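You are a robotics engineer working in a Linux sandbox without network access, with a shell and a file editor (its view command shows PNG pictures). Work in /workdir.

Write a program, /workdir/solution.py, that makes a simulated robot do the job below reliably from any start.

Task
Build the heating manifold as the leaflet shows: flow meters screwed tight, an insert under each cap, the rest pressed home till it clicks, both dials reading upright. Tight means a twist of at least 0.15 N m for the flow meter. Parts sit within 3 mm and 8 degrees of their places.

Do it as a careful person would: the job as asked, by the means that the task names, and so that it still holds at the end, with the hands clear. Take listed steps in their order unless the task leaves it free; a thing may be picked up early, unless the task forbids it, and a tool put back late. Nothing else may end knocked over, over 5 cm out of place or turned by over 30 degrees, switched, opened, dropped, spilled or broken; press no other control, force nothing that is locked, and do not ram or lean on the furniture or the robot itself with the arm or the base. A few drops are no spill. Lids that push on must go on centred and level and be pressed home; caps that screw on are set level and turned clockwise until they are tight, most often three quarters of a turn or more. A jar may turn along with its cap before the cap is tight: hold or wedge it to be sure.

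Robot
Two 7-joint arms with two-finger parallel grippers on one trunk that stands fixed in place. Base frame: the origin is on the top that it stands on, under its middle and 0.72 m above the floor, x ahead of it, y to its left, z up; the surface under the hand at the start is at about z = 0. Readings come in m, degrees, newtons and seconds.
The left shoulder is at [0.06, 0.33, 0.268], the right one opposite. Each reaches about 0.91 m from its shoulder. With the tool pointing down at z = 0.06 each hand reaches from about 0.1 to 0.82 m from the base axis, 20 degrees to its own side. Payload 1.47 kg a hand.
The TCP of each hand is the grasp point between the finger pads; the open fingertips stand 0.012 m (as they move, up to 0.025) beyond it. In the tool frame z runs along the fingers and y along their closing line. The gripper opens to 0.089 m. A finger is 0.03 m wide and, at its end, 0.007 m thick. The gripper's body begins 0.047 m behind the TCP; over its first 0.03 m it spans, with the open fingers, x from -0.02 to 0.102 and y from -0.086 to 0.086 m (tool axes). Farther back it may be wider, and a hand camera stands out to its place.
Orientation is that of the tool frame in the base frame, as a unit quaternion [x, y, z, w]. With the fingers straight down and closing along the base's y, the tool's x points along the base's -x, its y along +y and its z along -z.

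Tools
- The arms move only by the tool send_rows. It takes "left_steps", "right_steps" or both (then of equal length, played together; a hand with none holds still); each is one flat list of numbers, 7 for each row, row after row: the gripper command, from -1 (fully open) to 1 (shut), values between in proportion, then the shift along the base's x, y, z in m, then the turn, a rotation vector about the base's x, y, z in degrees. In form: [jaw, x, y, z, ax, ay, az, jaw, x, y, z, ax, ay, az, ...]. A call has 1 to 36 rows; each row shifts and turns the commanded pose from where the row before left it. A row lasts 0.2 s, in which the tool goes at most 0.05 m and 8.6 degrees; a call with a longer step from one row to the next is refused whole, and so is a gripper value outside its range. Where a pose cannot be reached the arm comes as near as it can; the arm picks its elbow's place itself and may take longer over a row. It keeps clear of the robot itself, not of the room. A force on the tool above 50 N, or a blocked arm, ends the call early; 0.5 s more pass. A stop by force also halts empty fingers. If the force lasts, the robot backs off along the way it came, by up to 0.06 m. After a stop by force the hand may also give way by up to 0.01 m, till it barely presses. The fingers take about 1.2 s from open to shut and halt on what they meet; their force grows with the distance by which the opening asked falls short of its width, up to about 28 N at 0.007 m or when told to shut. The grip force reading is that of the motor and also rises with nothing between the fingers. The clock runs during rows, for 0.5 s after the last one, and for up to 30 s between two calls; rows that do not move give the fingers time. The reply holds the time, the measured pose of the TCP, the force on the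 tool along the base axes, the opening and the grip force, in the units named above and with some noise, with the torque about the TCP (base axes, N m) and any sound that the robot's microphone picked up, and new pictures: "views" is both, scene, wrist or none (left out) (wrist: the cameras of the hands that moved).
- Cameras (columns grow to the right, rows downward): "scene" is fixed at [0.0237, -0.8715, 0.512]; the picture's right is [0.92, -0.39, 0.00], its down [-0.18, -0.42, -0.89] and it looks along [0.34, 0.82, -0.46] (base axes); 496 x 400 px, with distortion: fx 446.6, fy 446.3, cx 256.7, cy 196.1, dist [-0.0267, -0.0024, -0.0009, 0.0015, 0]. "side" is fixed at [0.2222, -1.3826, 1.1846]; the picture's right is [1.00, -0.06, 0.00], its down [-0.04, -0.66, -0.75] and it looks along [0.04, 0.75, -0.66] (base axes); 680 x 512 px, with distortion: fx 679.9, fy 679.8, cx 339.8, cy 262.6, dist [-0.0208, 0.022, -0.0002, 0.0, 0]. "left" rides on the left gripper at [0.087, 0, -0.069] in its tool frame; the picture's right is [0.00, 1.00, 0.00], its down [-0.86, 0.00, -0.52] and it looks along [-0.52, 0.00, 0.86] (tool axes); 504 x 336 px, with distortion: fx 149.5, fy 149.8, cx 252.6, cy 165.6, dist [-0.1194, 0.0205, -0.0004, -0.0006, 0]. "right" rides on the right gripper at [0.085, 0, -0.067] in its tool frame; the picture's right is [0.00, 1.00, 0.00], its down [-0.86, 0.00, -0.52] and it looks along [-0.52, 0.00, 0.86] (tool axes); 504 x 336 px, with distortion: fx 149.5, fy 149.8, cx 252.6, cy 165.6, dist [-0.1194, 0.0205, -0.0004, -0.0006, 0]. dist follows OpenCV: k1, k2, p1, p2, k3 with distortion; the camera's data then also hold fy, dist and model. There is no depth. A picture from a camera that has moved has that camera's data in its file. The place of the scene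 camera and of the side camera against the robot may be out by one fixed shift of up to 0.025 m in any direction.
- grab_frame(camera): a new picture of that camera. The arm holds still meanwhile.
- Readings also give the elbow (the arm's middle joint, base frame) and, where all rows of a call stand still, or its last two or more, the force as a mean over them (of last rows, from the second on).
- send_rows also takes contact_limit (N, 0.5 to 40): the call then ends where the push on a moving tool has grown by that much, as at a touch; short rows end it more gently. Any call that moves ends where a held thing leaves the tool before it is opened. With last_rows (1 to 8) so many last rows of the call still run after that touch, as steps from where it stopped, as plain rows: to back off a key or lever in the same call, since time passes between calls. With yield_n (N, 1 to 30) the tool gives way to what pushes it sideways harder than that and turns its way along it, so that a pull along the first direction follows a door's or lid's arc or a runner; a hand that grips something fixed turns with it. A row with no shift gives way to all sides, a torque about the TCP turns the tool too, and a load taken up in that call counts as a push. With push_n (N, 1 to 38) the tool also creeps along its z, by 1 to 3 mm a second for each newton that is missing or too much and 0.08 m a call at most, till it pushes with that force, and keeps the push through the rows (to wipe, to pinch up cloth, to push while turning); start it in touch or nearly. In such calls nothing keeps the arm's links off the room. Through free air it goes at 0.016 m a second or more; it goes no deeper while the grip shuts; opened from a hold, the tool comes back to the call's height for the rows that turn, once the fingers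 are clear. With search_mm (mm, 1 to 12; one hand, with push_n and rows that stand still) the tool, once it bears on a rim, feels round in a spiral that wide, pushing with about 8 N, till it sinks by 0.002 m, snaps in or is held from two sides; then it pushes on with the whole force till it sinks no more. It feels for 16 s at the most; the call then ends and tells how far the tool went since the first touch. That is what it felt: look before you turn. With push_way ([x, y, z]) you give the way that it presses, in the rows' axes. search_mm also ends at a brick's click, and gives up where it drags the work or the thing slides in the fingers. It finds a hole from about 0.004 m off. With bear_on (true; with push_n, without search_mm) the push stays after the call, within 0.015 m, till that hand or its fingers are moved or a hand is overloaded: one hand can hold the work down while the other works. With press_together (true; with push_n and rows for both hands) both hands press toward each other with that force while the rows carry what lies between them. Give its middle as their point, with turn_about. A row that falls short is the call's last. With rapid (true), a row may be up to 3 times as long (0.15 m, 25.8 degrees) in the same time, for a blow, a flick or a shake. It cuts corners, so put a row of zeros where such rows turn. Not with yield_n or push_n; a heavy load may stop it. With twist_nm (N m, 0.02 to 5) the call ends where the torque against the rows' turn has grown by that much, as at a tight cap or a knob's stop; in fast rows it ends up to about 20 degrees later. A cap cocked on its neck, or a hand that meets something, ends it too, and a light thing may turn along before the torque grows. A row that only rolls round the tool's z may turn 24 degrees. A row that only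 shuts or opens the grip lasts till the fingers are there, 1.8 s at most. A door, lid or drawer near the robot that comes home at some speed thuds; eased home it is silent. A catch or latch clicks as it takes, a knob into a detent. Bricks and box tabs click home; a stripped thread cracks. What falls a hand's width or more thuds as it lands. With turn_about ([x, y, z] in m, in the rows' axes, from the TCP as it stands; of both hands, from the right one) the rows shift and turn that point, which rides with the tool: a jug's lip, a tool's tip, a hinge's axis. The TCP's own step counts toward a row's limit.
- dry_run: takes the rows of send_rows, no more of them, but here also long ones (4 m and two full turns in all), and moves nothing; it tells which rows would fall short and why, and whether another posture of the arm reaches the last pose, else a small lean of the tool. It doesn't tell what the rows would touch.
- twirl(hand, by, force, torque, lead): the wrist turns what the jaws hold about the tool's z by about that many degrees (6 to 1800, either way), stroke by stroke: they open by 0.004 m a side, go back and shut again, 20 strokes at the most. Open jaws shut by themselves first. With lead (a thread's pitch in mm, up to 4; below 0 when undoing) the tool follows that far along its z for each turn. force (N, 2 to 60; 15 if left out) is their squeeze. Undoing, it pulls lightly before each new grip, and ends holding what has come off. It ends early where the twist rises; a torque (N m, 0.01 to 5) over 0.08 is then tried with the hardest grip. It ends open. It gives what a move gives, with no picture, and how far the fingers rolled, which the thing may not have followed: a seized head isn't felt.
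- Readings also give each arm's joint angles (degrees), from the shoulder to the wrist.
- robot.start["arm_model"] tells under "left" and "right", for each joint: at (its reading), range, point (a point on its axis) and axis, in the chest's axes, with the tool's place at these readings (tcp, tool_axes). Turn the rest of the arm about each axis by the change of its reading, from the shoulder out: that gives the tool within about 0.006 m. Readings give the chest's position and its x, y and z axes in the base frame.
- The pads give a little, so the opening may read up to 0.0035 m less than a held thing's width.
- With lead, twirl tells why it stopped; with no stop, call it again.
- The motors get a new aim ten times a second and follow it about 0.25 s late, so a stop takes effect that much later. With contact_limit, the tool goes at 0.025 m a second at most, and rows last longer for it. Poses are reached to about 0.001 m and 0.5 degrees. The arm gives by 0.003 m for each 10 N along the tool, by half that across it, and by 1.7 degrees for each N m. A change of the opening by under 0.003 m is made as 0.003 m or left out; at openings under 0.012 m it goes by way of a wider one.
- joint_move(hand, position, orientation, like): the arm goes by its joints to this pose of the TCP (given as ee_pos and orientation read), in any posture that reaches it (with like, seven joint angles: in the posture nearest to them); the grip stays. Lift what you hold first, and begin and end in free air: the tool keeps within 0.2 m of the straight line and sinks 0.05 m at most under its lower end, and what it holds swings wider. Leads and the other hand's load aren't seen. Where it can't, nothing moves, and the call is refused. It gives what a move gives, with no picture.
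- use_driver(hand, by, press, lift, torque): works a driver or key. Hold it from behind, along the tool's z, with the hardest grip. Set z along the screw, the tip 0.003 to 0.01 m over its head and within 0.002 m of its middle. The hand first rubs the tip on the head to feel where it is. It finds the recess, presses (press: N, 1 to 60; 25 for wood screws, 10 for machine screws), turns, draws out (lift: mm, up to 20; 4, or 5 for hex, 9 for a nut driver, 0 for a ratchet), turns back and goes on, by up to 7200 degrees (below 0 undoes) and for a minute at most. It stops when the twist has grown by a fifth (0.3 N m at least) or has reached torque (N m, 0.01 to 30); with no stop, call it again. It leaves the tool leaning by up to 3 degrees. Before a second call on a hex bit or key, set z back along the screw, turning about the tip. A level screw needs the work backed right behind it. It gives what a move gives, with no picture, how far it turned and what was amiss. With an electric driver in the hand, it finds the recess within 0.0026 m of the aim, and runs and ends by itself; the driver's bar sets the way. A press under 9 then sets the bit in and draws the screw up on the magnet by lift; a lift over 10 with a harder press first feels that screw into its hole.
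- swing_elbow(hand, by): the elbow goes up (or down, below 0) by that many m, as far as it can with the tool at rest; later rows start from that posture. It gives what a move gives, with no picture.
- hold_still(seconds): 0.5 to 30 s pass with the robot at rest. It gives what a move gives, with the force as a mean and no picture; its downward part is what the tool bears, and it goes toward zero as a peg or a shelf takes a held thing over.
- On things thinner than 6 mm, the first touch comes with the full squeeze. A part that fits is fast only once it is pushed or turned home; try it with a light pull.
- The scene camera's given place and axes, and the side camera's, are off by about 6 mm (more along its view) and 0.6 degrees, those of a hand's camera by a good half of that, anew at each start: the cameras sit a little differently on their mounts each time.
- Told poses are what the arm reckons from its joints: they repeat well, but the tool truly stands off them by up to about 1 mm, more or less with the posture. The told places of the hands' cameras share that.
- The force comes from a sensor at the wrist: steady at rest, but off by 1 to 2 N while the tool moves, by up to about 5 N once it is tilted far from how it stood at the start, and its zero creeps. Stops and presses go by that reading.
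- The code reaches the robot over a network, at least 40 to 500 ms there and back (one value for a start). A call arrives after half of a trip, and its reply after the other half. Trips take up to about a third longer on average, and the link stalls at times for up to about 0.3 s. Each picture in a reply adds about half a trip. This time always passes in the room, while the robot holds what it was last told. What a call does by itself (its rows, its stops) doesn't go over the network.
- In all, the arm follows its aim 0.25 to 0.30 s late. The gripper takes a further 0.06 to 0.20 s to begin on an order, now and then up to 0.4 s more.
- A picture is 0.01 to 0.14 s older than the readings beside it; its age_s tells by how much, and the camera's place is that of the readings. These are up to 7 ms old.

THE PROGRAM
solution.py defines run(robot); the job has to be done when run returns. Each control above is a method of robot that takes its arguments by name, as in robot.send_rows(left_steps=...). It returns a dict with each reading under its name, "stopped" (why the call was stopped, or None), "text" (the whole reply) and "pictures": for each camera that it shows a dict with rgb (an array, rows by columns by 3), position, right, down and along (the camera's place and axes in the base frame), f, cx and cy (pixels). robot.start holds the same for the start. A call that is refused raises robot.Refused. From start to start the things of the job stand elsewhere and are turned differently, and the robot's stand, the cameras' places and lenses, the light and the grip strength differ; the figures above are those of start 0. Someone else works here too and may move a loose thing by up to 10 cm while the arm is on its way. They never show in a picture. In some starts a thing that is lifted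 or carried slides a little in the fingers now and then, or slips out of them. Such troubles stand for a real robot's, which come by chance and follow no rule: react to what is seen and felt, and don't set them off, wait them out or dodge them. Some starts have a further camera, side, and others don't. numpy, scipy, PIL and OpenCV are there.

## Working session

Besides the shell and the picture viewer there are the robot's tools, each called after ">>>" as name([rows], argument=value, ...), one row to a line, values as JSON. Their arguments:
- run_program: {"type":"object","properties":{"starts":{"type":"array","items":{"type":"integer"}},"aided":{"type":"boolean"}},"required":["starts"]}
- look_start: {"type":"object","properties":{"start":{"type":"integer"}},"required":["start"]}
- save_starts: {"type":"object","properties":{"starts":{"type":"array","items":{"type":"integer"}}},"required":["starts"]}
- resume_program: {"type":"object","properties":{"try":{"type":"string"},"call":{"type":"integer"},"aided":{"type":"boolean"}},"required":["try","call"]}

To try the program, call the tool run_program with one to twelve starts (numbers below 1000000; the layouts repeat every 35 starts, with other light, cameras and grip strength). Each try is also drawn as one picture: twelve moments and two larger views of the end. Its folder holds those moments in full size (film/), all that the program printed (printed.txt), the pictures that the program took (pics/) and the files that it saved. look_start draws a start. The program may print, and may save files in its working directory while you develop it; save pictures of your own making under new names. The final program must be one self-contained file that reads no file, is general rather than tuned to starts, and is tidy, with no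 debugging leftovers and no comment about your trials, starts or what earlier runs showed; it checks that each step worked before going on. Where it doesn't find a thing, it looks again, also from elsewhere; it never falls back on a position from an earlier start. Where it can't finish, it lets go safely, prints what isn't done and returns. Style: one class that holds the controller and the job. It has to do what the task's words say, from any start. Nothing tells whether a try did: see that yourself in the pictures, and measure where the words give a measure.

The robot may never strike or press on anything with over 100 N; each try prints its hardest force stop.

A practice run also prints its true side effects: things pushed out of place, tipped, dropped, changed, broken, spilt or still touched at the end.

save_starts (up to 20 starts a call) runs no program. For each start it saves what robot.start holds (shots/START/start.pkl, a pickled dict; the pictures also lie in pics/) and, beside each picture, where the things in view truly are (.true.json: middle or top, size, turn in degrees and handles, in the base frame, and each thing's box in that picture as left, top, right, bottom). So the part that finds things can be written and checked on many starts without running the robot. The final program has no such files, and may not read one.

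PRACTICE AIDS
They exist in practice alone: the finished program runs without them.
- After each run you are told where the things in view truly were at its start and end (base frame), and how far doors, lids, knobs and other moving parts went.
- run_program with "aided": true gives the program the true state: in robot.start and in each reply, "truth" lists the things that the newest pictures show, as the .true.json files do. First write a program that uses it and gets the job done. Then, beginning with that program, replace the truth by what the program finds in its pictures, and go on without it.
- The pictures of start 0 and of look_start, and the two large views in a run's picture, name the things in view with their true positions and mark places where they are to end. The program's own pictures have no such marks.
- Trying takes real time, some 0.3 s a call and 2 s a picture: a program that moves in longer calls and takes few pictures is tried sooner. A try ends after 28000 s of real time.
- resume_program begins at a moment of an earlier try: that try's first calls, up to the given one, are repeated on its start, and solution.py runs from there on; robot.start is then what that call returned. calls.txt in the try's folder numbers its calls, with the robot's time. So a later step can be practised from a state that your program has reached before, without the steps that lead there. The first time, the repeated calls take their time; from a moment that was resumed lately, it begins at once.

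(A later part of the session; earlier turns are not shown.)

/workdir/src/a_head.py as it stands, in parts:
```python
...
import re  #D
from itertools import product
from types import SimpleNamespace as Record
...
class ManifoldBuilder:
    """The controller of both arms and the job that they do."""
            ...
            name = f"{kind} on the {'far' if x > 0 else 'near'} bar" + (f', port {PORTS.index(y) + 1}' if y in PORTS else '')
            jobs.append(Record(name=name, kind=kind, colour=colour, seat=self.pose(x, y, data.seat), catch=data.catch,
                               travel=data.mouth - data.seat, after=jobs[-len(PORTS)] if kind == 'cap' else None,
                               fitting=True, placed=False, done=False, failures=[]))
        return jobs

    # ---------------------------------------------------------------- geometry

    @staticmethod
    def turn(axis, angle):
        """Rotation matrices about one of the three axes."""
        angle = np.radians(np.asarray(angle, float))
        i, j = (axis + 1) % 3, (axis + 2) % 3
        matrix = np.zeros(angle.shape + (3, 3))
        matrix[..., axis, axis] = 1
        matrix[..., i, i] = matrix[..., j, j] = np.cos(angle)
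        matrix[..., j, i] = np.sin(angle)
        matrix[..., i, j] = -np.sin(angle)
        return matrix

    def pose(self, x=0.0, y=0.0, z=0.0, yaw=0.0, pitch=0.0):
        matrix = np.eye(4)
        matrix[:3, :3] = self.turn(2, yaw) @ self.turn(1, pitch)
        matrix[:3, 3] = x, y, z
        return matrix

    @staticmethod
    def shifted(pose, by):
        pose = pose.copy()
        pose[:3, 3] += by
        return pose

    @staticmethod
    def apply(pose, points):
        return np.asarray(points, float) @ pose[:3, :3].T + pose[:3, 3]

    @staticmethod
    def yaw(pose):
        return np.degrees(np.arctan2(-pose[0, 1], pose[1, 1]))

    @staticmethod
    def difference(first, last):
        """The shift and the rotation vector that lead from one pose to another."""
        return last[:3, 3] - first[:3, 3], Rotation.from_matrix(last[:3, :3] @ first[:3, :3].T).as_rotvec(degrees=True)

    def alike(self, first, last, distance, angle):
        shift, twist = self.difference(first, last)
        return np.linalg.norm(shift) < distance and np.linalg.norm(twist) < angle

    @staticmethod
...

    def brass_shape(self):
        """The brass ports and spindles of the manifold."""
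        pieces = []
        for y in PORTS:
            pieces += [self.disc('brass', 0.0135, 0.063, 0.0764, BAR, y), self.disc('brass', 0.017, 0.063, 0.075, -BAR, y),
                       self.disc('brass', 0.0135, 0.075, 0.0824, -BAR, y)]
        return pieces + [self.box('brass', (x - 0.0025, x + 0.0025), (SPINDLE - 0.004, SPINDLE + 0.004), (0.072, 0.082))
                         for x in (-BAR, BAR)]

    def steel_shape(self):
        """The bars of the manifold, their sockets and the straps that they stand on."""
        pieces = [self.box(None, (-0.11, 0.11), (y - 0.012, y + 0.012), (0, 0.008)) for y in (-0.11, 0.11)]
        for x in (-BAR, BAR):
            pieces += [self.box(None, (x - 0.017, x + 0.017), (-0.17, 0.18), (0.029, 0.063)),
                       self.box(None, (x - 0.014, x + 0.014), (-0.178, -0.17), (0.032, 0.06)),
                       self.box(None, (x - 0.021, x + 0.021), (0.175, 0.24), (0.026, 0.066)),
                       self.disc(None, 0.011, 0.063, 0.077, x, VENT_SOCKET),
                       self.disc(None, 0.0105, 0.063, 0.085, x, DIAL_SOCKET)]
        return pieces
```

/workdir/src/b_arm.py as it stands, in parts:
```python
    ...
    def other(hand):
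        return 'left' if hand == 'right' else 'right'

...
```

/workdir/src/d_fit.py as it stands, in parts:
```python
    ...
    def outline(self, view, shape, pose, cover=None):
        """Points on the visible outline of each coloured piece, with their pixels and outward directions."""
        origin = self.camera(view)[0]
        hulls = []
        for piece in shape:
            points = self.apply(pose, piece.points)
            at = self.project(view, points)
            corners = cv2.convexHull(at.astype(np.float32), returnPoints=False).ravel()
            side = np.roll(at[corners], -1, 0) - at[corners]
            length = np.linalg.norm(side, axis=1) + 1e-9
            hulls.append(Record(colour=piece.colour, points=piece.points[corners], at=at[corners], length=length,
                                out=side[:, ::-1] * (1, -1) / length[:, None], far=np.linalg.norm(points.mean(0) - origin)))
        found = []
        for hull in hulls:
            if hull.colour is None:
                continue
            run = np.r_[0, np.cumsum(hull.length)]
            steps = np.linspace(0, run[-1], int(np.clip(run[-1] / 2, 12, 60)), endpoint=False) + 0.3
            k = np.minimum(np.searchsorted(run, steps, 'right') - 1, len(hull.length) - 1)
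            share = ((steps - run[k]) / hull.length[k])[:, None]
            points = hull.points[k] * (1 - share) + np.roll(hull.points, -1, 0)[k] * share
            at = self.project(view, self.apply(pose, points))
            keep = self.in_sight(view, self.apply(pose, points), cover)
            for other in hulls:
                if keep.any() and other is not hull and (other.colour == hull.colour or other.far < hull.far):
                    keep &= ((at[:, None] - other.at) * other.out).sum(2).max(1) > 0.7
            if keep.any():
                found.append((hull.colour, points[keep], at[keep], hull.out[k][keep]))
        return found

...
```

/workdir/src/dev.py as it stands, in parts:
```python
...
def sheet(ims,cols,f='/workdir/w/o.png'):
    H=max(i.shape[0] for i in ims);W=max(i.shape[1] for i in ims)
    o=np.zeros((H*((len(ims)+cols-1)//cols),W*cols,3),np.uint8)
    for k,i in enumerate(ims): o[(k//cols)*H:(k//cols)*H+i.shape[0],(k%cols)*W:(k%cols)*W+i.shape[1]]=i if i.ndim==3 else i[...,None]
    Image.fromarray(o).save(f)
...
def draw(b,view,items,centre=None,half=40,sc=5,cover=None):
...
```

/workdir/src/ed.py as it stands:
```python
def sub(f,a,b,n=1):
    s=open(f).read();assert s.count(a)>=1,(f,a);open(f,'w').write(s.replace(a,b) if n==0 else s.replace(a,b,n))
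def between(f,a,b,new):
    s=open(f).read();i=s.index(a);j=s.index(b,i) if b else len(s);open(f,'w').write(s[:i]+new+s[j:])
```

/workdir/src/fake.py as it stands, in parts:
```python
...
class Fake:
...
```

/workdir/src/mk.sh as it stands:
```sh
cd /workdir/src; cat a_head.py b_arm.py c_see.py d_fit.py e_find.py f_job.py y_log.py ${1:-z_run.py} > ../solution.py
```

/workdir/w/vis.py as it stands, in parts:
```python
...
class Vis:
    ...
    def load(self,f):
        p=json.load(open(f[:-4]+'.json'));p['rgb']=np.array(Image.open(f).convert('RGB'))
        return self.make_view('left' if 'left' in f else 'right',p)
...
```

```bash
cd /workdir/src; cat y_log.py z_run.py z_drop.py dev.py hv.py ed.py sm.sh lg.sh t_scene.py t_plan.py fake.py
```

```text
    def log(self, *words):  #D
        with np.printoptions(precision=4, suppress=True, linewidth=250), open('log.txt', 'a') as f:  #D
            print(self.state.get('clock'), *[w.round(1) if isinstance(w, np.ndarray) and np.abs(w).max() > 1 else round(w, 2) if isinstance(w, float) else w for w in words], file=f)  #D
  #D
    def debug(self, control, arguments, reply):  #D
        hand = arguments.get('hand') or ('left' if 'left_steps' in arguments else 'right')  #D
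        self.calls = getattr(self, 'calls', 0) + 1  #D
        extra = {k: v for k, v in reply.items() if not k.startswith(('left', 'right', 'chest')) and k not in ('text', 'pictures', 'clock', 'truth', 'arm_model') and v is not None}  #D
        off = np.abs(self.joints(hand) - arguments['like']).max().round() if 'like' in arguments else ''  #D
        extra = {k[-22:]: re.sub(r'stopped in row \d+ \(\w+ hand\): |; the commanded pose is now the measured one', '', v) if isinstance(v, str) else v for k, v in extra.items() if not k.startswith('stopped in')}  #D
        control += str(arguments.get('push_n', '')) + 's' * ('search_mm' in arguments)  #D
        self.log('   ', control, hand[0], self.tool(hand)[:3, 3], self.joints(hand).round().astype(int), off, 'F', reply.get(hand + '_wrist_force'), 'w', str(self.opening(hand)), extra or '')  #D
  #D
    def check(self, part, tag):  #D
        same = [t for t in getattr(self, 'truth', None) or [] if part.kind in t['name']]  #D
        if same:  #D
            mid = self.apply(part.pose, (0, 0, same[0]['size'][2] / 2))  #D
            t = min(same, key=lambda t: np.linalg.norm(t['centre'] - mid))  #D
            self.log('truth', tag, t['name'], 'err', ((mid - t['centre']) * 1000).round(1), 'yaw', round(float(self.yaw(part.pose)) - 90, 1), t['yaw'], 'tilt', t['tilt'])  #D
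  #D


def run(robot):
    ManifoldBuilder(robot).run()

def run(robot):
    import pickle,copy
    b=ManifoldBuilder(robot);b.survey();rng=np.random.default_rng(int(abs(robot.start['pictures']['left']['rgb'].sum())%100000));data=[];known=[]
    for job in b.jobs: job.seat=b.manifold@job.seat
    def fallen(kind):
        for t in b.truth or []:
            c=np.array(t['centre'])
            if kind in t['name'] and all(np.linalg.norm(c[:2]-p.pose[:2,3])>0.008 for p in b.parts if p.kind==kind) and all(np.linalg.norm(c-k)>0.01 for k in known): return t
    for i in (17,16,15,14,13,12,11,10,9,8,7,6,5,3,2,1):
        job=b.jobs[i];b.search(job)
        if not b.fetch(job): job.done=True;continue
        job.done=True;hand,part=b.active,b.held;T=b.tool(hand)
        for _ in range(8):
            P=T.copy();P[:2,3]+=rng.uniform(0.15,0.9)*(job.seat[:2,3]-T[:2,3]);P[2,3]=rng.uniform(0.12,0.24)
            P[:3,:3]=Rotation.from_rotvec(rng.normal(0,5,3),degrees=True).as_matrix()@P[:3,:3]
            q=b.posture_near(hand,P,b.joints(hand))
            if q is not None and b.clearance(hand,q,b.room(hand),b.carried_balls(hand))[0]>0.02 and b.travel(hand,q,P): break
        b.set_jaws(hand,part.grip.width+0.006);b.call('hold_still',seconds=6);b.held=None;b.forget(part);b.set_jaws(hand,FULL_OPENING)
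        views=[];t=None;here=b.tool(hand)[:3,3]*(1,1,0)
        for dy in (0,-0.25,0.25):
            v=b.look_at('left' if here[1]+dy>0.1 else 'right',here+(0,dy,0),0.3)
            if v: t=fallen(job.kind);views.append(v)
            if t: break
        b.log('DROP',job.kind,job.colour,here,t and (t['centre'],t['tilt'],t['yaw']))
        if not t: continue
        c=np.array(t['centre']);known.append(c);hand='left' if c[1]>0.35 or (c[1]>-0.25 and b.active=='left') else 'right'
        views=views[-1:]
        for h in (0.2,0.125,0.11):
            v=b.look_at(hand,c*(1,1,0),h+max(c[2]-0.02,0),views[1:])
            if v: views.append(v)
        for v in views: v.rgb=v.rgb.astype(np.float16)
        data.append(dict(kind=job.kind,colour=job.colour,truth=t,views=views,manifold=b.manifold,mount=b.mount,leaflet=b.leaflet,left_edge=b.left_edge,blocks=list(b.blocks),bench=b.bench.copy(),
                         parts=[Record(kind=p.kind,colour=p.colour,shape=p.shape,pose=p.pose,fitted=p.fitted) for p in b.parts]))
        b.parts.append(Record(kind='x',colour=None,shape=[b.disc(None,0.03,0,0.022)],pose=b.pose(*c),fitted=True,failures=[]))
        pickle.dump(data,open('drops.pkl','wb'))
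import sys;sys.path.insert(0,'/workdir')
import pickle,glob,json,time
from solution import *
from fake import *
from PIL import Image
from scipy.optimize import least_squares
np.set_printoptions(precision=4,suppress=True,linewidth=170)
def sheet(ims,cols,f='/workdir/w/o.png'):
    H=max(i.shape[0] for i in ims);W=max(i.shape[1] for i in ims)
    o=np.zeros((H*((len(ims)+cols-1)//cols),W*cols,3),np.uint8)
    for k,i in enumerate(ims): o[(k//cols)*H:(k//cols)*H+i.shape[0],(k%cols)*W:(k%cols)*W+i.shape[1]]=i if i.ndim==3 else i[...,None]
    Image.fromarray(o).save(f)
def survey(n):
    d=pickle.load(open(glob.glob(f'/workdir/runs/012_start{n}/**/survey.pkl',recursive=True)[0],'rb'))
    for t,v in d['views']: v.rgb=v.rgb.astype(np.float32)
    b=ManifoldBuilder(Fake(n%35));b.manifold=d['manifold']
    for t,v in d['views']: v.free=b.finger_mask(v)
    return b,d
SURVEYS=[10,27,23,26,28,16,33,3]

TRUTH=pickle.load(open('/workdir/w/truth.pkl','rb'))
def draw(b,view,items,centre=None,half=40,sc=5,cover=None):
    if centre is None: u0,v0,w,h=0,0,504,250
    else:
        c=b.project(view,np.array(centre));u0,v0,w,h=int(c[0])-half,int(c[1])-half,2*half,2*half
    g=min(2.2,130/np.median(view.rgb[:200,:,1]))
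    im=cv2.warpAffine(np.clip(view.rgb*g,0,255).astype(np.uint8),np.float32([[sc,0,-u0*sc],[0,sc,-v0*sc]]),(int(w*sc),int(h*sc)),flags=cv2.INTER_CUBIC)
    for shape,pose in items:
        for _,_,uv,_ in b.outline(view,shape,pose,cover):
            for u in uv: cv2.circle(im,(int(round((u[0]-u0)*sc)),int(round((u[1]-v0)*sc))),1 if sc>3 else 0,(0,255,255),-1)
    return im
"""Rebuilds the views of a run from its pictures and log."""
from dev import *
import re,os
def nums(s): return np.array([float(x) for x in re.findall(r'-?\d+\.?\d*(?:e-?\d+)?',s)])
def cam(p):
    T=np.eye(4);T[:3,:3]=np.array([p['right'],p['down'],p['along']]).T;T[:3,3]=p['position'];return T
class Run:
    def __init__(s,name):
        s.name=name;s.dir='/workdir/runs/'+name;s.n=int(name.split('start')[1])
        s.b=ManifoldBuilder(Fake(s.n%35))
        s.lines=[re.sub(r'np\.float64|array','',l) for l in open(s.dir+'/log.txt')]
        for l in s.lines:
            if ' calibrated ' in l:
                v=nums(l);s.b.manifold=s.b.pose(v[3],v[4],0,v[5]);s.b.mount={'right':v[6:12],'left':v[12:18]}
        pics=sorted(f for f in glob.glob(s.dir+'/pics/*.json') if not os.path.basename(f).startswith('000') and 'true' not in f)
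        s.off={h:np.linalg.inv(cam(json.load(open(f'{s.dir}/pics/000_{h}.json'))))@s.b.tool(h) for h in MIRROR}
        s.items=[];w={};job=None;part=None
        for i,l in enumerate(s.lines):
            t=l.split()
            if len(t)>2 and t[2] in('l','r') and ' w ' in l: w[t[2]]=float(re.search(r' w (\S+)',l).group(1))
            if t[1]=='JOB': job=' '.join(t[2:-1]),t[-1]
            if t[1]=='plan': part=nums(l[l.index('['):l.index(']')])
            if t[1]=='view':
                nxt=[]
                for m in s.lines[i+1:]:
                    if m.split()[0]!=t[0] or m.split()[1]=='view':break
                    nxt.append(m)
                prev=[m for m in s.lines[max(0,i-3):i] if '    ' in m[:14]]
                s.items.append(Record(k=len(s.items),file=pics[len(s.items)],hand=t[2],clock=float(t[0]),width=w[t[2][0]],job=job,part=part,next=nxt,prev=prev[-1] if prev else ''))
        pr=open(s.dir+'/printed.txt').read() if os.path.exists(s.dir+'/printed.txt') else ''
    def view(s,it):
        p=json.load(open(it.file));p['rgb']=np.array(Image.open(it.file[:-4]+'png').convert('RGB'))
        T=cam(p)@s.off[it.hand];U,_,V=np.linalg.svd(T[:3,:3]);T[:3,:3]=U@V
        s.b.state[it.hand+'_ee_pos']=T[:3,3];s.b.state[it.hand+'_orientation']=Rotation.from_matrix(T[:3,:3]).as_quat();s.b.state[it.hand+'_gripper_width']=it.width
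        return s.b.make_view(it.hand,p)
    def tag(s,it):
        x=' '.join(it.next)
        for k in('truth hover','hold','fitted',' low '):
            if k in x:return k.split()[-1]
        return 'look' if 'joint_move' in it.prev else 'rows'
def true_near(r,kind,p):
    ts=[t for t in TRUTH[r.n%35] if kind.split()[-1] in t['name'] and (kind!='valve insert' or 'insert' in t['name'])]
    t=min(ts,key=lambda t:np.linalg.norm(np.array(t['centre'][:2])-p[:2]))
    return r.b.pose(*t['centre'][:2],KINDS[kind].rest,t['yaw']+90)
def sub(f,a,b,n=1):
    s=open(f).read();assert s.count(a)>=1,(f,a);open(f,'w').write(s.replace(a,b) if n==0 else s.replace(a,b,n))
def between(f,a,b,new):
    s=open(f).read();i=s.index(a);j=s.index(b,i) if b else len(s);open(f,'w').write(s[:i]+new+s[j:])
# short summary of troubles in runs
for d in "$@"; do echo "== $d"; grep -E "MISSED|NOT |LOST|ASIDE|NO WAY|REFUSED|PULLED|PUT DOWN|left the tool|leaves|passed its limit|blocked|LYING" $d/log.txt | sed -E "s/'head pan, tilt': \[[^]]*\]//; s/ +/ /g" | cut -c1-${W:-110} | head -${N:-8}; done
#!/bin/sh
# lg.sh RUN PATTERN BEFORE AFTER : a short excerpt of a log
grep -m${5:-1} -B${3:-3} -A${4:-8} -E "$2" /workdir/runs/$1/log.txt | sed -E "s/'head pan, tilt': \[[^]]*\]//; s/the force on the tool changed by as much.*got/touch/; s/it sank and bears again, or is held from two sides/sank/; s/np.float64//g; s/array//g; s/ +/ /g" | cut -c1-${6:-170}
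from hv import *
man=pickle.load(open('/workdir/w/man.pkl','rb'))
BLUE=pickle.load(open('/workdir/src/blue.pkl','rb'))
def scene(n,run=None):
    r=Fake(n);b=ManifoldBuilder(r);b.log=lambda *a:None;b.debug=lambda *a:None
    for h in MIRROR:b.note_bench(b.make_view(h,r.start['pictures'][h]))
    if run:
        R=Run(run);b.mount=R.b.mount
        for it in R.items[:12]: b.note_bench(R.view(it))
    yc=min((-.1925,-.0925,-.0425,.0075,.1075,.2075,.3075),key=lambda y:abs(y-man[n][1]));b.manifold=b.pose(0.3232,yc)
    def add(k,c,P): b.parts.append(Record(kind=k,colour=c,shape=b.shape(k,c),pose=P,fitted=False,failures=[]))
    for t in TRUTH[n]:
        k=t['name'].replace('blue valve ','').replace('red ','');P=b.pose(*t['centre'][:2],KINDS[k].rest,t['yaw']+90)
        add(k,{'cap':'blue','valve insert':None,'air vent':None}.get(k,'red'),P)
        if k=='thermometer': add(k,'blue',P@b.pose(0,-0.072));c=b.apply(P,(0.031,-0.036,0));b.blocks.append((*c[:2],t['yaw']+90,0.055,0.06,0,0.024))
    add('handle','blue',b.pose(*BLUE[n][:2],0,BLUE[n][2]))
    c=np.mean([t['centre'][:2] for t in TRUTH[n] if t['name'] in('flow meter','valve insert')],0);b.blocks.append((*c,TRUTH[n][0]['yaw']+90,0.055,0.108,0,0.024))
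    return r,b
def plan_view(b,centre,half=0.16,sc=1100):
    xs=np.arange(half,-half,-1/sc);P=b.plane(centre[0]+xs,centre[1]+xs,0).reshape(-1,3)
    im=np.full((len(P),3),(60,130,90),np.uint8)
    def paint(cols,c):
        if len(cols): im[b.column_gaps(np.array(cols),P).min(1)<1e-9]=c
    im[b.leaflet_gaps(P+0.05*UP)<1e-9]=(200,200,200);im[b.leaflet_gaps(P)<0]=(255,255,255)
    paint(b.blocks,(190,150,90));paint(b.columns(b.steel_shape(),b.manifold),(130,130,140));paint(b.columns(b.brass_shape(),b.manifold),(220,190,40));paint(BASES,(0,0,0))
    for p in b.parts: paint(b.columns(p.shape,p.pose),{'red':(230,30,30),'blue':(40,60,230),None:(240,220,140)}[p.colour])
    return im.reshape(len(xs),len(xs),3).copy()
if __name__=='__main__':
    ims=[]
    for n in map(int,sys.argv[1:]):
        run=f'014_start{n}' if os.path.exists(f'/workdir/runs/014_start{n}') else None
        r,b=scene(n,run);h=[p for p in b.parts if p.kind=='handle' and p.colour=='red'][0]
        im=plan_view(b,h.pose[:2,3]);cv2.putText(im,f'{n}',(3,16),0,.6,(255,255,0),2);ims.append(im)
        print(n,h.pose[:2,3]-b.manifold[:2,3],b.leaflet[:2,3],b.yaw(b.leaflet))
    sheet(ims,3)
# offline feasibility of every pick and place, from the truth
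from t_scene import *
os.chdir('/tmp')
for n in map(int,sys.argv[1:]):
    r,b=scene(n);t0=time.time();out=[]
    b.log=lambda *a: out.append(f'<{a[1]} {a[2]:.0f} {a[3] and round(a[3])}>') if a[0]=='ASIDE' else None
    for v in b.first_views.values(): b.note_bench(v)
    for job in b.jobs: job.seat=b.manifold@job.seat
    b.take_over('left');b.search=lambda *a:None;b.survey=lambda:None
    def jump(hand,P,like):
        q=b.posture_near(hand,P,like);b.call('joint_move',hand=hand,position=P[:3,3],orientation=Rotation.from_matrix(P[:3,:3]).as_quat(),like=like if q is None else q)
    def co(job,tries=0):
        p=b.plan_pick(job,b.loose(job))
        if p is None: out.append(job.kind[:3].upper()+'!!');return False
        b.take_over(p.hand);r.st[p.hand+'_gripper_width']=b.state[p.hand+'_gripper_width']=p.width
        ok=b.travel(p.hand,p.joints,p.hover);p.part.hold=np.linalg.inv(p.pose)@p.part.pose;b.held=p.part
        jump(p.hand,b.free_above(p.pose,b.carried_balls(p.hand),b.room(p.hand),0.04),p.joints)
        o=min(b.place_options(p.hand,job,p.part,p.part.hold,p.grip),key=lambda o:o.cost+0.05*np.linalg.norm(o.joints-p.joints))
        ok2=b.travel(p.hand,o.joints,o.hover);b.held=None;p.part.fitted=job.fitting;p.part.pose=o.pose@p.part.hold;job.done=True
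        jump(p.hand,b.free_above(o.pose,b.carried_balls(p.hand),b.room(p.hand),0.055),o.joints)
        s=p.hand[0]+(f'{p.style[2]:+d}' if p.style[2] else '')+(f'o{round(p.style[3]*1000)}' if p.style[3] else '')+('F' if abs(p.joints[4])>90 else '')+('f' if abs(o.joints[4])>90 else '')+('' if ok and ok2 else 'WAY!')+(f'({p.cost:.0f})' if p.cost>150 else '')
        out.append(s if job.fitting else f'[{round(p.style[0]*1000)}{s}]');return True
    b.carry_out=co;M=b.manifold;b.manifold=M
    for job in b.jobs: job.seat=np.linalg.inv(M)@job.seat
    b.build()
    print(n,round(time.time()-t0),len(r.log),' '.join(out),flush=True)
"""Kinematic stand-in for the robot, to test the planner offline."""
import pickle, numpy as np, time
from scipy.spatial.transform import Rotation
class Refused(Exception): pass
class Fake:
    Refused=Refused
    def __init__(s,n):
        s.start=pickle.load(open(f'/workdir/shots/{n}/start.pkl','rb'));s.st=dict(s.start);s.log=[];s.st['stopped']=None
    def joint_move(s,hand,position,orientation,like):
        s.log.append((hand[0],np.round(like).astype(int).tolist()))
        s.st.update({hand+'_ee_pos':position,hand+'_orientation':orientation,hand+'_joint angles':like});return dict(s.st)
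    def send_rows(s,**k): return dict(s.st)
    def grab_frame(s,camera): return {'pictures':{camera:s.start['pictures'][camera]}}
```

```bash
cd /workdir/src; sh mk.sh; cat > dr.py <<'EOF'
from dev import *
def drops():
    out=[]
    for f in sorted(glob.glob('/workdir/runs/017_start*/**/drops.pkl',recursive=True)):
        n=int(f.split('start')[1].split('/')[0])
        for d in pickle.load(open(f,'rb')): d['n']=n;out.append(d)
    return out
def builder(d):
    b=ManifoldBuilder(Fake(d['n']%35));b.log=lambda *a:None;b.debug=lambda *a:None
    for k in ('manifold','mount','leaflet','left_edge','blocks'): setattr(b,k,d[k])
    b.bench=d['bench'].copy()
    b.parts=[Record(**vars(p),failures=[],distance=0.2) for p in d['parts'] if p.kind!='x']
    views=[Record(**{**vars(v),'rgb':v.rgb.astype(np.float32)}) for v in d['views']]
    return b,views
if __name__=='__main__':
    for i,d in enumerate(drops()):
        t=d['truth'];c=np.array(t['centre'])-d['manifold'][:3,3]
        print(i,d['n'],d['kind'],d['colour'],c.round(3),t['tilt'],t['yaw'],len(d['views']))
EOF
python dr.py; grep -h DROP /workdir/runs/017_*/log.txt | grep -c None$
```

```text
0 45 handle red [ 0.124 -0.03   0.008] 90 105.0 4
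1 45 thermometer red [-0.001 -0.197  0.017] 180 -43.0 4
2 45 air vent None [ 0.059 -0.377  0.015] 90 -162.0 4
3 45 air vent None [ 0.024 -0.282  0.015] 90 78.0 4
4 45 cap blue [-0.045 -0.671 -0.702] 90 33.0 4
5 45 cap blue [-0.851 -0.171 -0.705] 180 108.0 3
6 45 valve insert None [-0.272  0.124  0.011] 78 -88.0 4
7 45 valve insert None [-0.011 -0.     0.011] 78 12.0 4
8 45 valve insert None [-0.226  0.017  0.011] 78 110.0 4
9 45 flow meter red [0.028 0.078 0.014] 90 -135.0 4
10 45 flow meter red [0.029 0.256 0.043] 67 -61.0 4
11 45 flow meter red [0.011 0.17  0.013] 91 -96.0 4
12 52 handle red [ 0.121 -0.08   0.01 ] 180 5.0 4
13 52 thermometer red [-0.042 -0.154  0.017] 180 -98.0 4
14 52 air vent None [ 0.105 -0.177  0.015] 90 -39.0 4
15 52 air vent None [ 0.097 -0.168  0.014] 90 -49.0 4
16 52 cap blue [-0.179 -0.169  0.015] 180 58.0 4
17 52 cap blue [-0.073 -0.206  0.015] 0 -95.0 4
18 52 cap blue [-0.145 -0.176  0.018] 90 -134.0 4
19 52 valve insert None [0.024 0.233 0.011] 78 143.0 4
20 52 valve insert None [-0.002  0.327  0.033] 59 -54.0 4
21 52 valve insert None [0.01  0.146 0.011] 78 -103.0 4
22 52 flow meter red [0.068 0.231 0.094] 0 -68.0 4
23 52 flow meter red [-0.2    0.319  0.014] 90 106.0 4
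24 52 flow meter red [0.043 0.308 0.038] 90 -95.0 4
25 54 handle red [-0.03   0.252  0.008] 90 -137.0 4
26 54 thermometer red [0.021 0.04  0.013] 54 -43.0 4
27 54 air vent None [ 0.046 -0.248  0.015] 90 -17.0 4
28 54 air vent None [ 0.    -0.234  0.014] 90 163.0 4
29 54 cap blue [-0.18  -0.056  0.015] 180 39.0 3
30 54 cap blue [-0.175 -0.021  0.015] 180 -179.0 4
31 54 cap blue [-0.135 -0.142  0.018] 90 -84.0 4
32 54 cap blue [-0.005 -0.19   0.015] 180 111.0 4
33 54 valve insert None [-0.211  0.33   0.01 ] 79 40.0 4
34 54 valve insert None [-0.041  0.133  0.011] 78 82.0 4
35 54 valve insert None [-0.083  0.225  0.015] 126 -68.0 4
36 54 flow meter red [0.006 0.134 0.014] 90 29.0 4
37 54 flow meter red [-0.029  0.553  0.014] 90 -8.0 4
38 54 flow meter red [-0.006  0.227  0.014] 90 -66.0 4
39 59 handle red [ 0.047 -0.27   0.01 ] 0 82.0 4
40 59 thermometer red [ 0.015 -0.061  0.017] 0 -68.0 4
41 59 air vent None [ 0.087 -0.262  0.015] 90 166.0 4
42 59 air vent None [ 0.307 -0.552  0.015] 90 -169.0 4
43 59 cap blue [0.011 0.05  0.018] 90 -8.0 4
44 59 cap blue [-0.278  0.011  0.015] 0 48.0 4
45 59 cap blue [-0.188 -0.434  0.015] 180 64.0 4
46 59 valve insert None [-0.043  0.167  0.011] 78 -120.0 4
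47 59 valve insert None [0.025 0.441 0.024] 0 -113.0 4
48 59 valve insert None [-0.006  0.301  0.042] 0 -80.0 4
49 59 flow meter red [0.13  0.435 0.013] 91 149.0 4
50 59 flow meter red [0.118 0.362 0.014] 90 -92.0 4
51 59 flow meter red [0.055 0.352 0.038] 90 -155.0 4
8
```

```bash
cd /workdir/runs; grep -l "LOST\|left the tool" */log.txt 2>/dev/null; for d in $(grep -l "left the tool" */log.txt); do echo "== $d"; grep -B1 "left the tool" $d | sed -E "s/'head pan, tilt': \[[^]]*\]//; s/ +/ /g" | cut -c1-130 | head -6; grep -h "TRUTH" $d | cut -c1-260 | head -3; done; ls
```

```text
016_start37/log.txt
016_start57/log.txt
016_start67/log.txt
017_start52/log.txt
== 016_start37/log.txt
817.2 place air vent [ 0.3887 -0.237 0.0655] 2 [ 15.6 -18.1 0. 150. 0.8 48.1 0. ]
818.1 joint_move r [ 0.2038 -0.5542 0.1048] [-56 -30 -2 167 -1 43 3] 71.0 F [0.8, 0.3, -0.6] w 0.0 {'stopped': 'stopped (right han
818.1 TRUTH [('air vent', [0.206, -0.48, 0.043], 0), ('air vent', [0.295, -0.507, 0.015], 90)]
== 016_start57/log.txt
441.3 place flow meter [0.3891 0.0417 0.065 ] 2 [ 42. 2. -0. 130. 0. 48.3 -48. ]
442.4 joint_move l [0.2887 0.4082 0.103 ] [ 14 -43 -38 169 -32 52 3] 25.0 F [-0.7, -0.7, -1.2] w 0.0 {'stopped': 'stopped (left ha
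--
1030.3 joint_move r [ 0.2634 -0.282 0.2844] [ 4 -48 -1 146 8 91 37] 1.0 F [-1.0, -0.9, -0.3] w 0.0392 
1031.5 joint_move r [ 0.2848 -0.256 0.2809] [ 9 -43 0 143 9 87 41] 50.0 F [-0.5, -2.4, 0.8] w 0.0143 {'stopped': 'stopped (right h
442.4 TRUTH [('flow meter', [0.388, -0.07, 0.097], 0), ('flow meter', [0.276, 0.409, 0.044], 0), ('flow meter', [0.388, -0.015, 0.097], 0), ('flow meter', [0.388, -0.125, 0.097], 0)]
1031.5 TRUTH [('red thermometer', [0.388, 0.102, 0.082], 0)]
== 016_start67/log.txt
817.8 place air vent [0.3881 0.0625 0.0655] 2 [ 50.4 13.4 0. 114.5 -1.1 52.1 6. ]
819.8 joint_move r [0.3894 0.0599 0.1465] [ 50 13 0 115 -1 52 6] 0.0 F [-0.6, -0.3, 1.5] w 0.0 {'stopped': 'stopped (right hand): 
819.8 TRUTH [('air vent', [0.473, 0.202, 0.015], 90), ('air vent', [0.369, -0.247, 0.043], 0)]
== 017_start52/log.txt
430.7 send_rows l [0.3147 0.426 0.0938] [-22 -26 2 166 1 40 143] F [0.0, 0.2, -0.3] w 0.022 
431.4 joint_move l [0.3148 0.4261 0.0939] [-22 -26 2 166 1 40 143] 25.0 F [0.1, 0.3, -0.3] w 0.0 {'stopped': 'stopped (left hand):
003_start12
004_start0
005_start0
006_start0
007_start15
008_start0
009_start0
009_start35
010_start0
011_start0
011_start105
011_start140
011_start175
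011_start210
011_start245
011_start35
011_start70
012_start10
012_start16
012_start23
012_start26
012_start27
012_start28
012_start3
012_start33
013_start0
013_start10
013_start26
013_start3
014_start10
014_start13
014_start14
014_start15
014_start22
014_start25
014_start27
014_start28
014_start3
014_start32
014_start7
014_start8
015_start13
016_start36
016_start37
016_start39
016_start40
016_start41
016_start42
016_start48
016_start49
016_start57
016_start60
016_start63
016_start67
017_start45
017_start52
017_start54
017_start59
```

```bash
cd /workdir/src; cat > t_dr.py <<'EOF'
from dr import *
D=drops();ims=[]
for i in map(int,sys.argv[1:]):
    d=D[i];b,views=builder(d)
    for v in (views[0],views[2] if len(views)>2 else views[-1]):
        im=draw(b,v,[],d['truth']['centre'],half=32 if v is views[0] else 48,sc=2.4*(1.5 if v is views[0] else 1));im=cv2.resize(im,(170,170),interpolation=cv2.INTER_AREA)
        cv2.putText(im,str(i),(2,12),0,.45,(255,255,0),1);ims.append(im)
sheet(ims,8)
EOF
python t_dr.py 2 3 14 27 28 41 42 6 7 19 20 34 35 46 47 48 9 10 11 22 24 36 38 51
```

```text
(no output)
```

View /workdir/w/o.png

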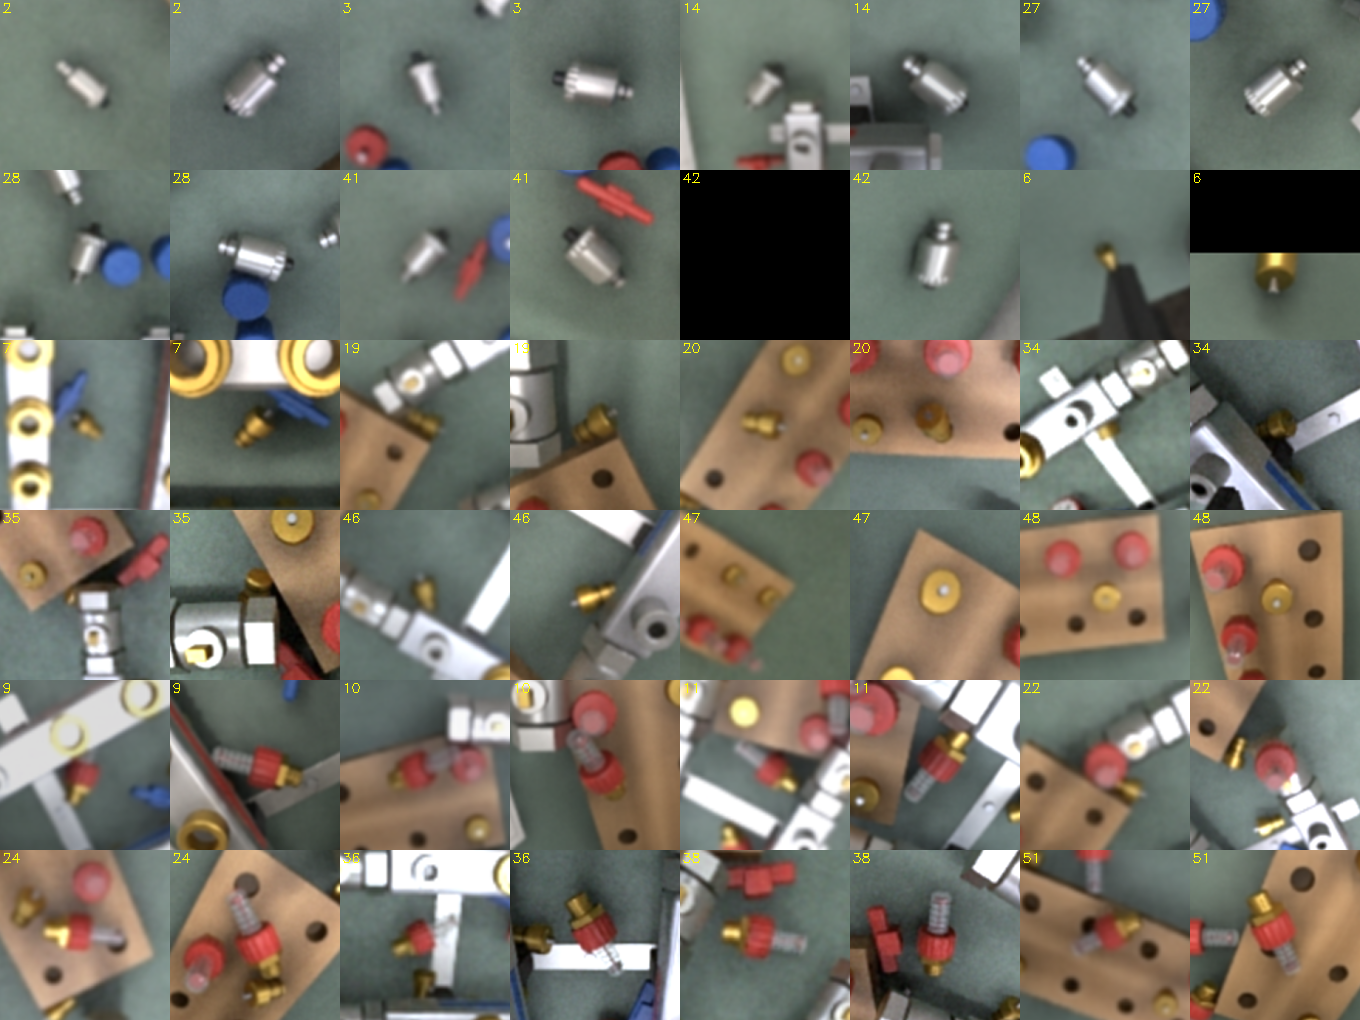

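```bash
cd /workdir/src; python t_dr.py 16 17 18 30 31 32 43 44 45 1 13 26 40 0 12 25
```

```text
(no output)
```

View /workdir/w/o.png

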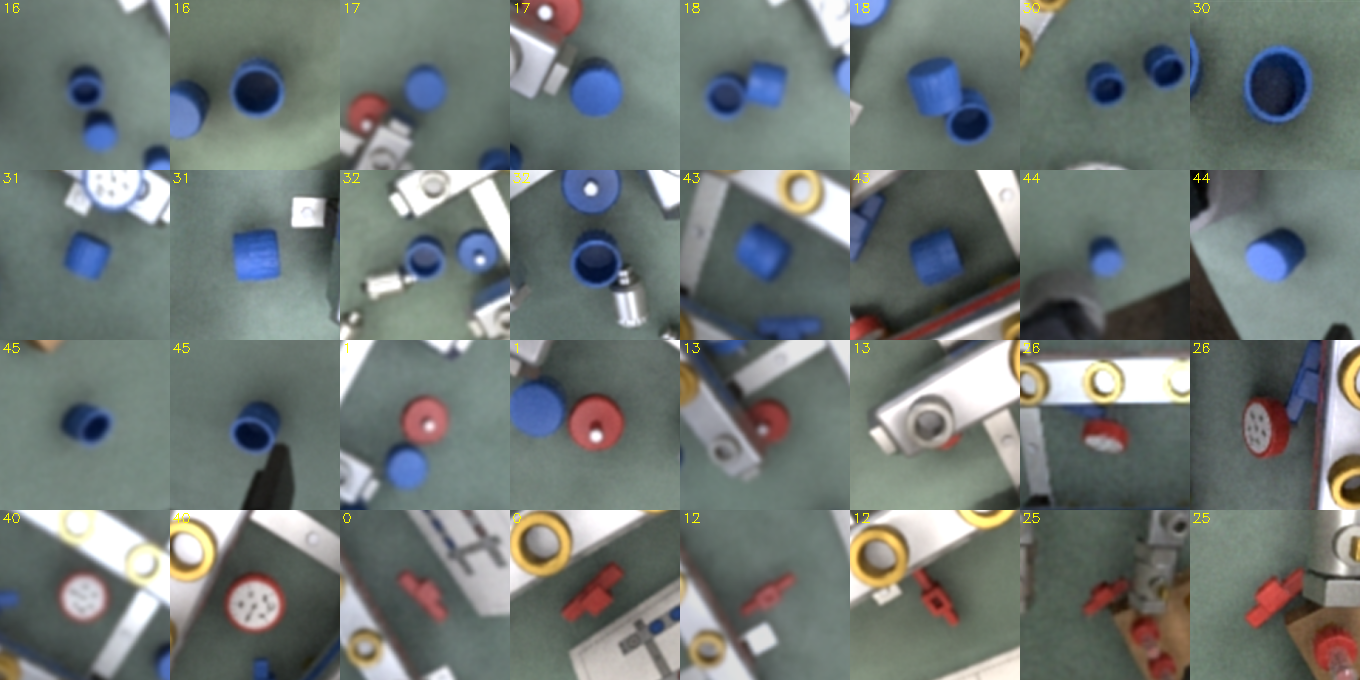

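```bash
cd /workdir/src; mkdir -p ../bak/v15 && cp *.py *.sh ../bak/v15/; python - <<'EOF'
from ed import *
f='a_head.py'
between(f,"    @staticmethod\n    def disc(","    def brass_shape",'''    @staticmethod
    def disc(colour, radius, low, high, x=0.0, y=0.0, traced=True):
        """A convex piece of a thing: an upright cylinder."""
        a = np.linspace(0, 2 * np.pi, 32, endpoint=False)
        ring = np.c_[x + radius * np.cos(a), y + radius * np.sin(a)]
        points = np.r_[np.c_[ring, np.full(32, low)], np.c_[ring, np.full(32, high)]]
        return Record(colour=colour, traced=traced, points=points, column=(x, y, 0, 0, radius, high))

    @staticmethod
    def box(colour, xs, ys, zs, traced=True):
        """A convex piece of a thing: a box between these limits."""
        points = np.array([(x, y, z) for x in xs for y in ys for z in zs], float)
        return Record(colour=colour, traced=traced, points=points,
                      column=(np.mean(xs), np.mean(ys), np.ptp(xs) / 2, np.ptp(ys) / 2, 0, max(zs)))

    def shape(self, kind, colour=None):
        """The pieces of a part, the main one first. The traced ones give the outline that the cameras follow."""
        disc, box, rest = self.disc, self.box, partial(self.disc, traced=False)
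        if kind == 'flow meter':
            return [disc('red', 0.0135, 0.0185, 0.0345), rest('grey', 0.0065, 0.0345, 0.064), rest('gilt', 0.0075, 0, 0.0185)]
        if kind == 'valve insert':
            return [disc('gilt', 0.0105, 0.018, 0.0288), disc('gold', 0.0105, 0.0288, 0.029),
                    rest('grey', 0.002, 0.029, 0.035), rest('gilt', 0.007, 0, 0.018)]
        if kind == 'cap':
            return [disc('blue', 0.0175, 0, 0.029), rest('black', 0.013, 0, 0.0001)]
        if kind == 'air vent':
            return [rest('grey', 0.0145, 0.022, 0.047), disc('grey', 0.014, 0.047, 0.0475),
                    disc('black', 0.0047, 0.048, 0.056), rest('grey', 0.007, 0, 0.022)]
        if kind == 'thermometer':
            return [disc(colour, 0.02, 0.02, 0.034), disc('white', 0.017, 0.034, 0.0342), rest('grey', 0.005, 0, 0.02)]
        return [box(colour, (-0.0035, 0.0035), (-0.027, 0.027), (0.008, 0.019)),
                box(colour, (-0.0075, 0.0075), (-0.009, 0.009), (0, 0.0155)), rest('black', 0.004, 0, 0.0001)]

''')
sub(f,"from itertools import product","from functools import partial\nfrom itertools import product")
sub(f,"self.box(None,","self.box('grey',",0);sub(f,"self.disc(None,","self.disc('grey',",0)
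f='d_fit.py'
sub(f,"hulls.append(Record(colour=piece.colour, points=piece.points[corners], at=at[corners], length=length,","hulls.append(Record(piece=piece, points=piece.points[corners], at=at[corners], length=length,")
sub(f,"if hull.colour is None:","if not hull.piece.traced:")
sub(f,"""                if keep.any() and other is not hull and (other.colour == hull.colour or other.far < hull.far):""","""                merged = other.piece.traced and other.piece.colour == hull.piece.colour
                if keep.any() and other is not hull and (merged or other.far < hull.far):""")
sub(f,"found.append((hull.colour,","found.append((hull.piece.colour,")
EOF
sh mk.sh
cat > t_ov.py <<'EOF'
from dr import *
D=drops();ims=[]
def true_pose(b,d,flip=0):
    t=d['truth'];sh=b.shape(d['kind'],d['colour']);H=t['size'][2]
    return sh,t
for i in map(int,sys.argv[1:]):
    d=D[i];b,views=builder(d);print(i,d['truth'])
    ims.append(draw(b,views[-1],[],d['truth']['centre'],half=30,sc=5.5))
sheet(ims,4)
EOF
python t_ov.py 2 3 7 46 38 9 0 12 | cut -c1-250
```

```text
2 {'name': 'air vent', 'centre': [0.382, -0.369, 0.015], 'size': [0.029, 0.029, 0.057], 'yaw': -162.0, 'tilt': 90, 'foot_top_z': [-0.006, 0.035]}
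3 {'name': 'air vent', 'centre': [0.347, -0.274, 0.015], 'size': [0.029, 0.029, 0.057], 'yaw': 78.0, 'tilt': 90, 'foot_top_z': [-0.001, 0.031]}
7 {'name': 'valve insert', 'centre': [0.312, 0.008, 0.011], 'size': [0.022, 0.022, 0.035], 'yaw': 12.0, 'tilt': 78, 'foot_top_z': [-0.006, 0.027]}
46 {'name': 'valve insert', 'centre': [0.281, 0.075, 0.011], 'size': [0.022, 0.022, 0.035], 'yaw': -120.0, 'tilt': 78, 'foot_top_z': [-0.004, 0.026]}
38 {'name': 'flow meter', 'centre': [0.318, 0.434, 0.014], 'size': [0.027, 0.027, 0.064], 'yaw': -66.0, 'tilt': 90, 'foot_top_z': [-0.003, 0.03]}
9 {'name': 'flow meter', 'centre': [0.351, 0.086, 0.014], 'size': [0.027, 0.027, 0.064], 'yaw': -135.0, 'tilt': 90, 'foot_top_z': [-0.005, 0.033]}
0 {'name': 'red handle', 'centre': [0.447, -0.022, 0.008], 'size': [0.056, 0.016, 0.02], 'yaw': 105.0, 'tilt': 90, 'foot_top_z': [0.0, 0.016]}
12 {'name': 'red handle', 'centre': [0.444, 0.027, 0.01], 'size': [0.056, 0.016, 0.02], 'yaw': 5.0, 'tilt': 180, 'foot_top_z': [0.0, 0.02]}
```

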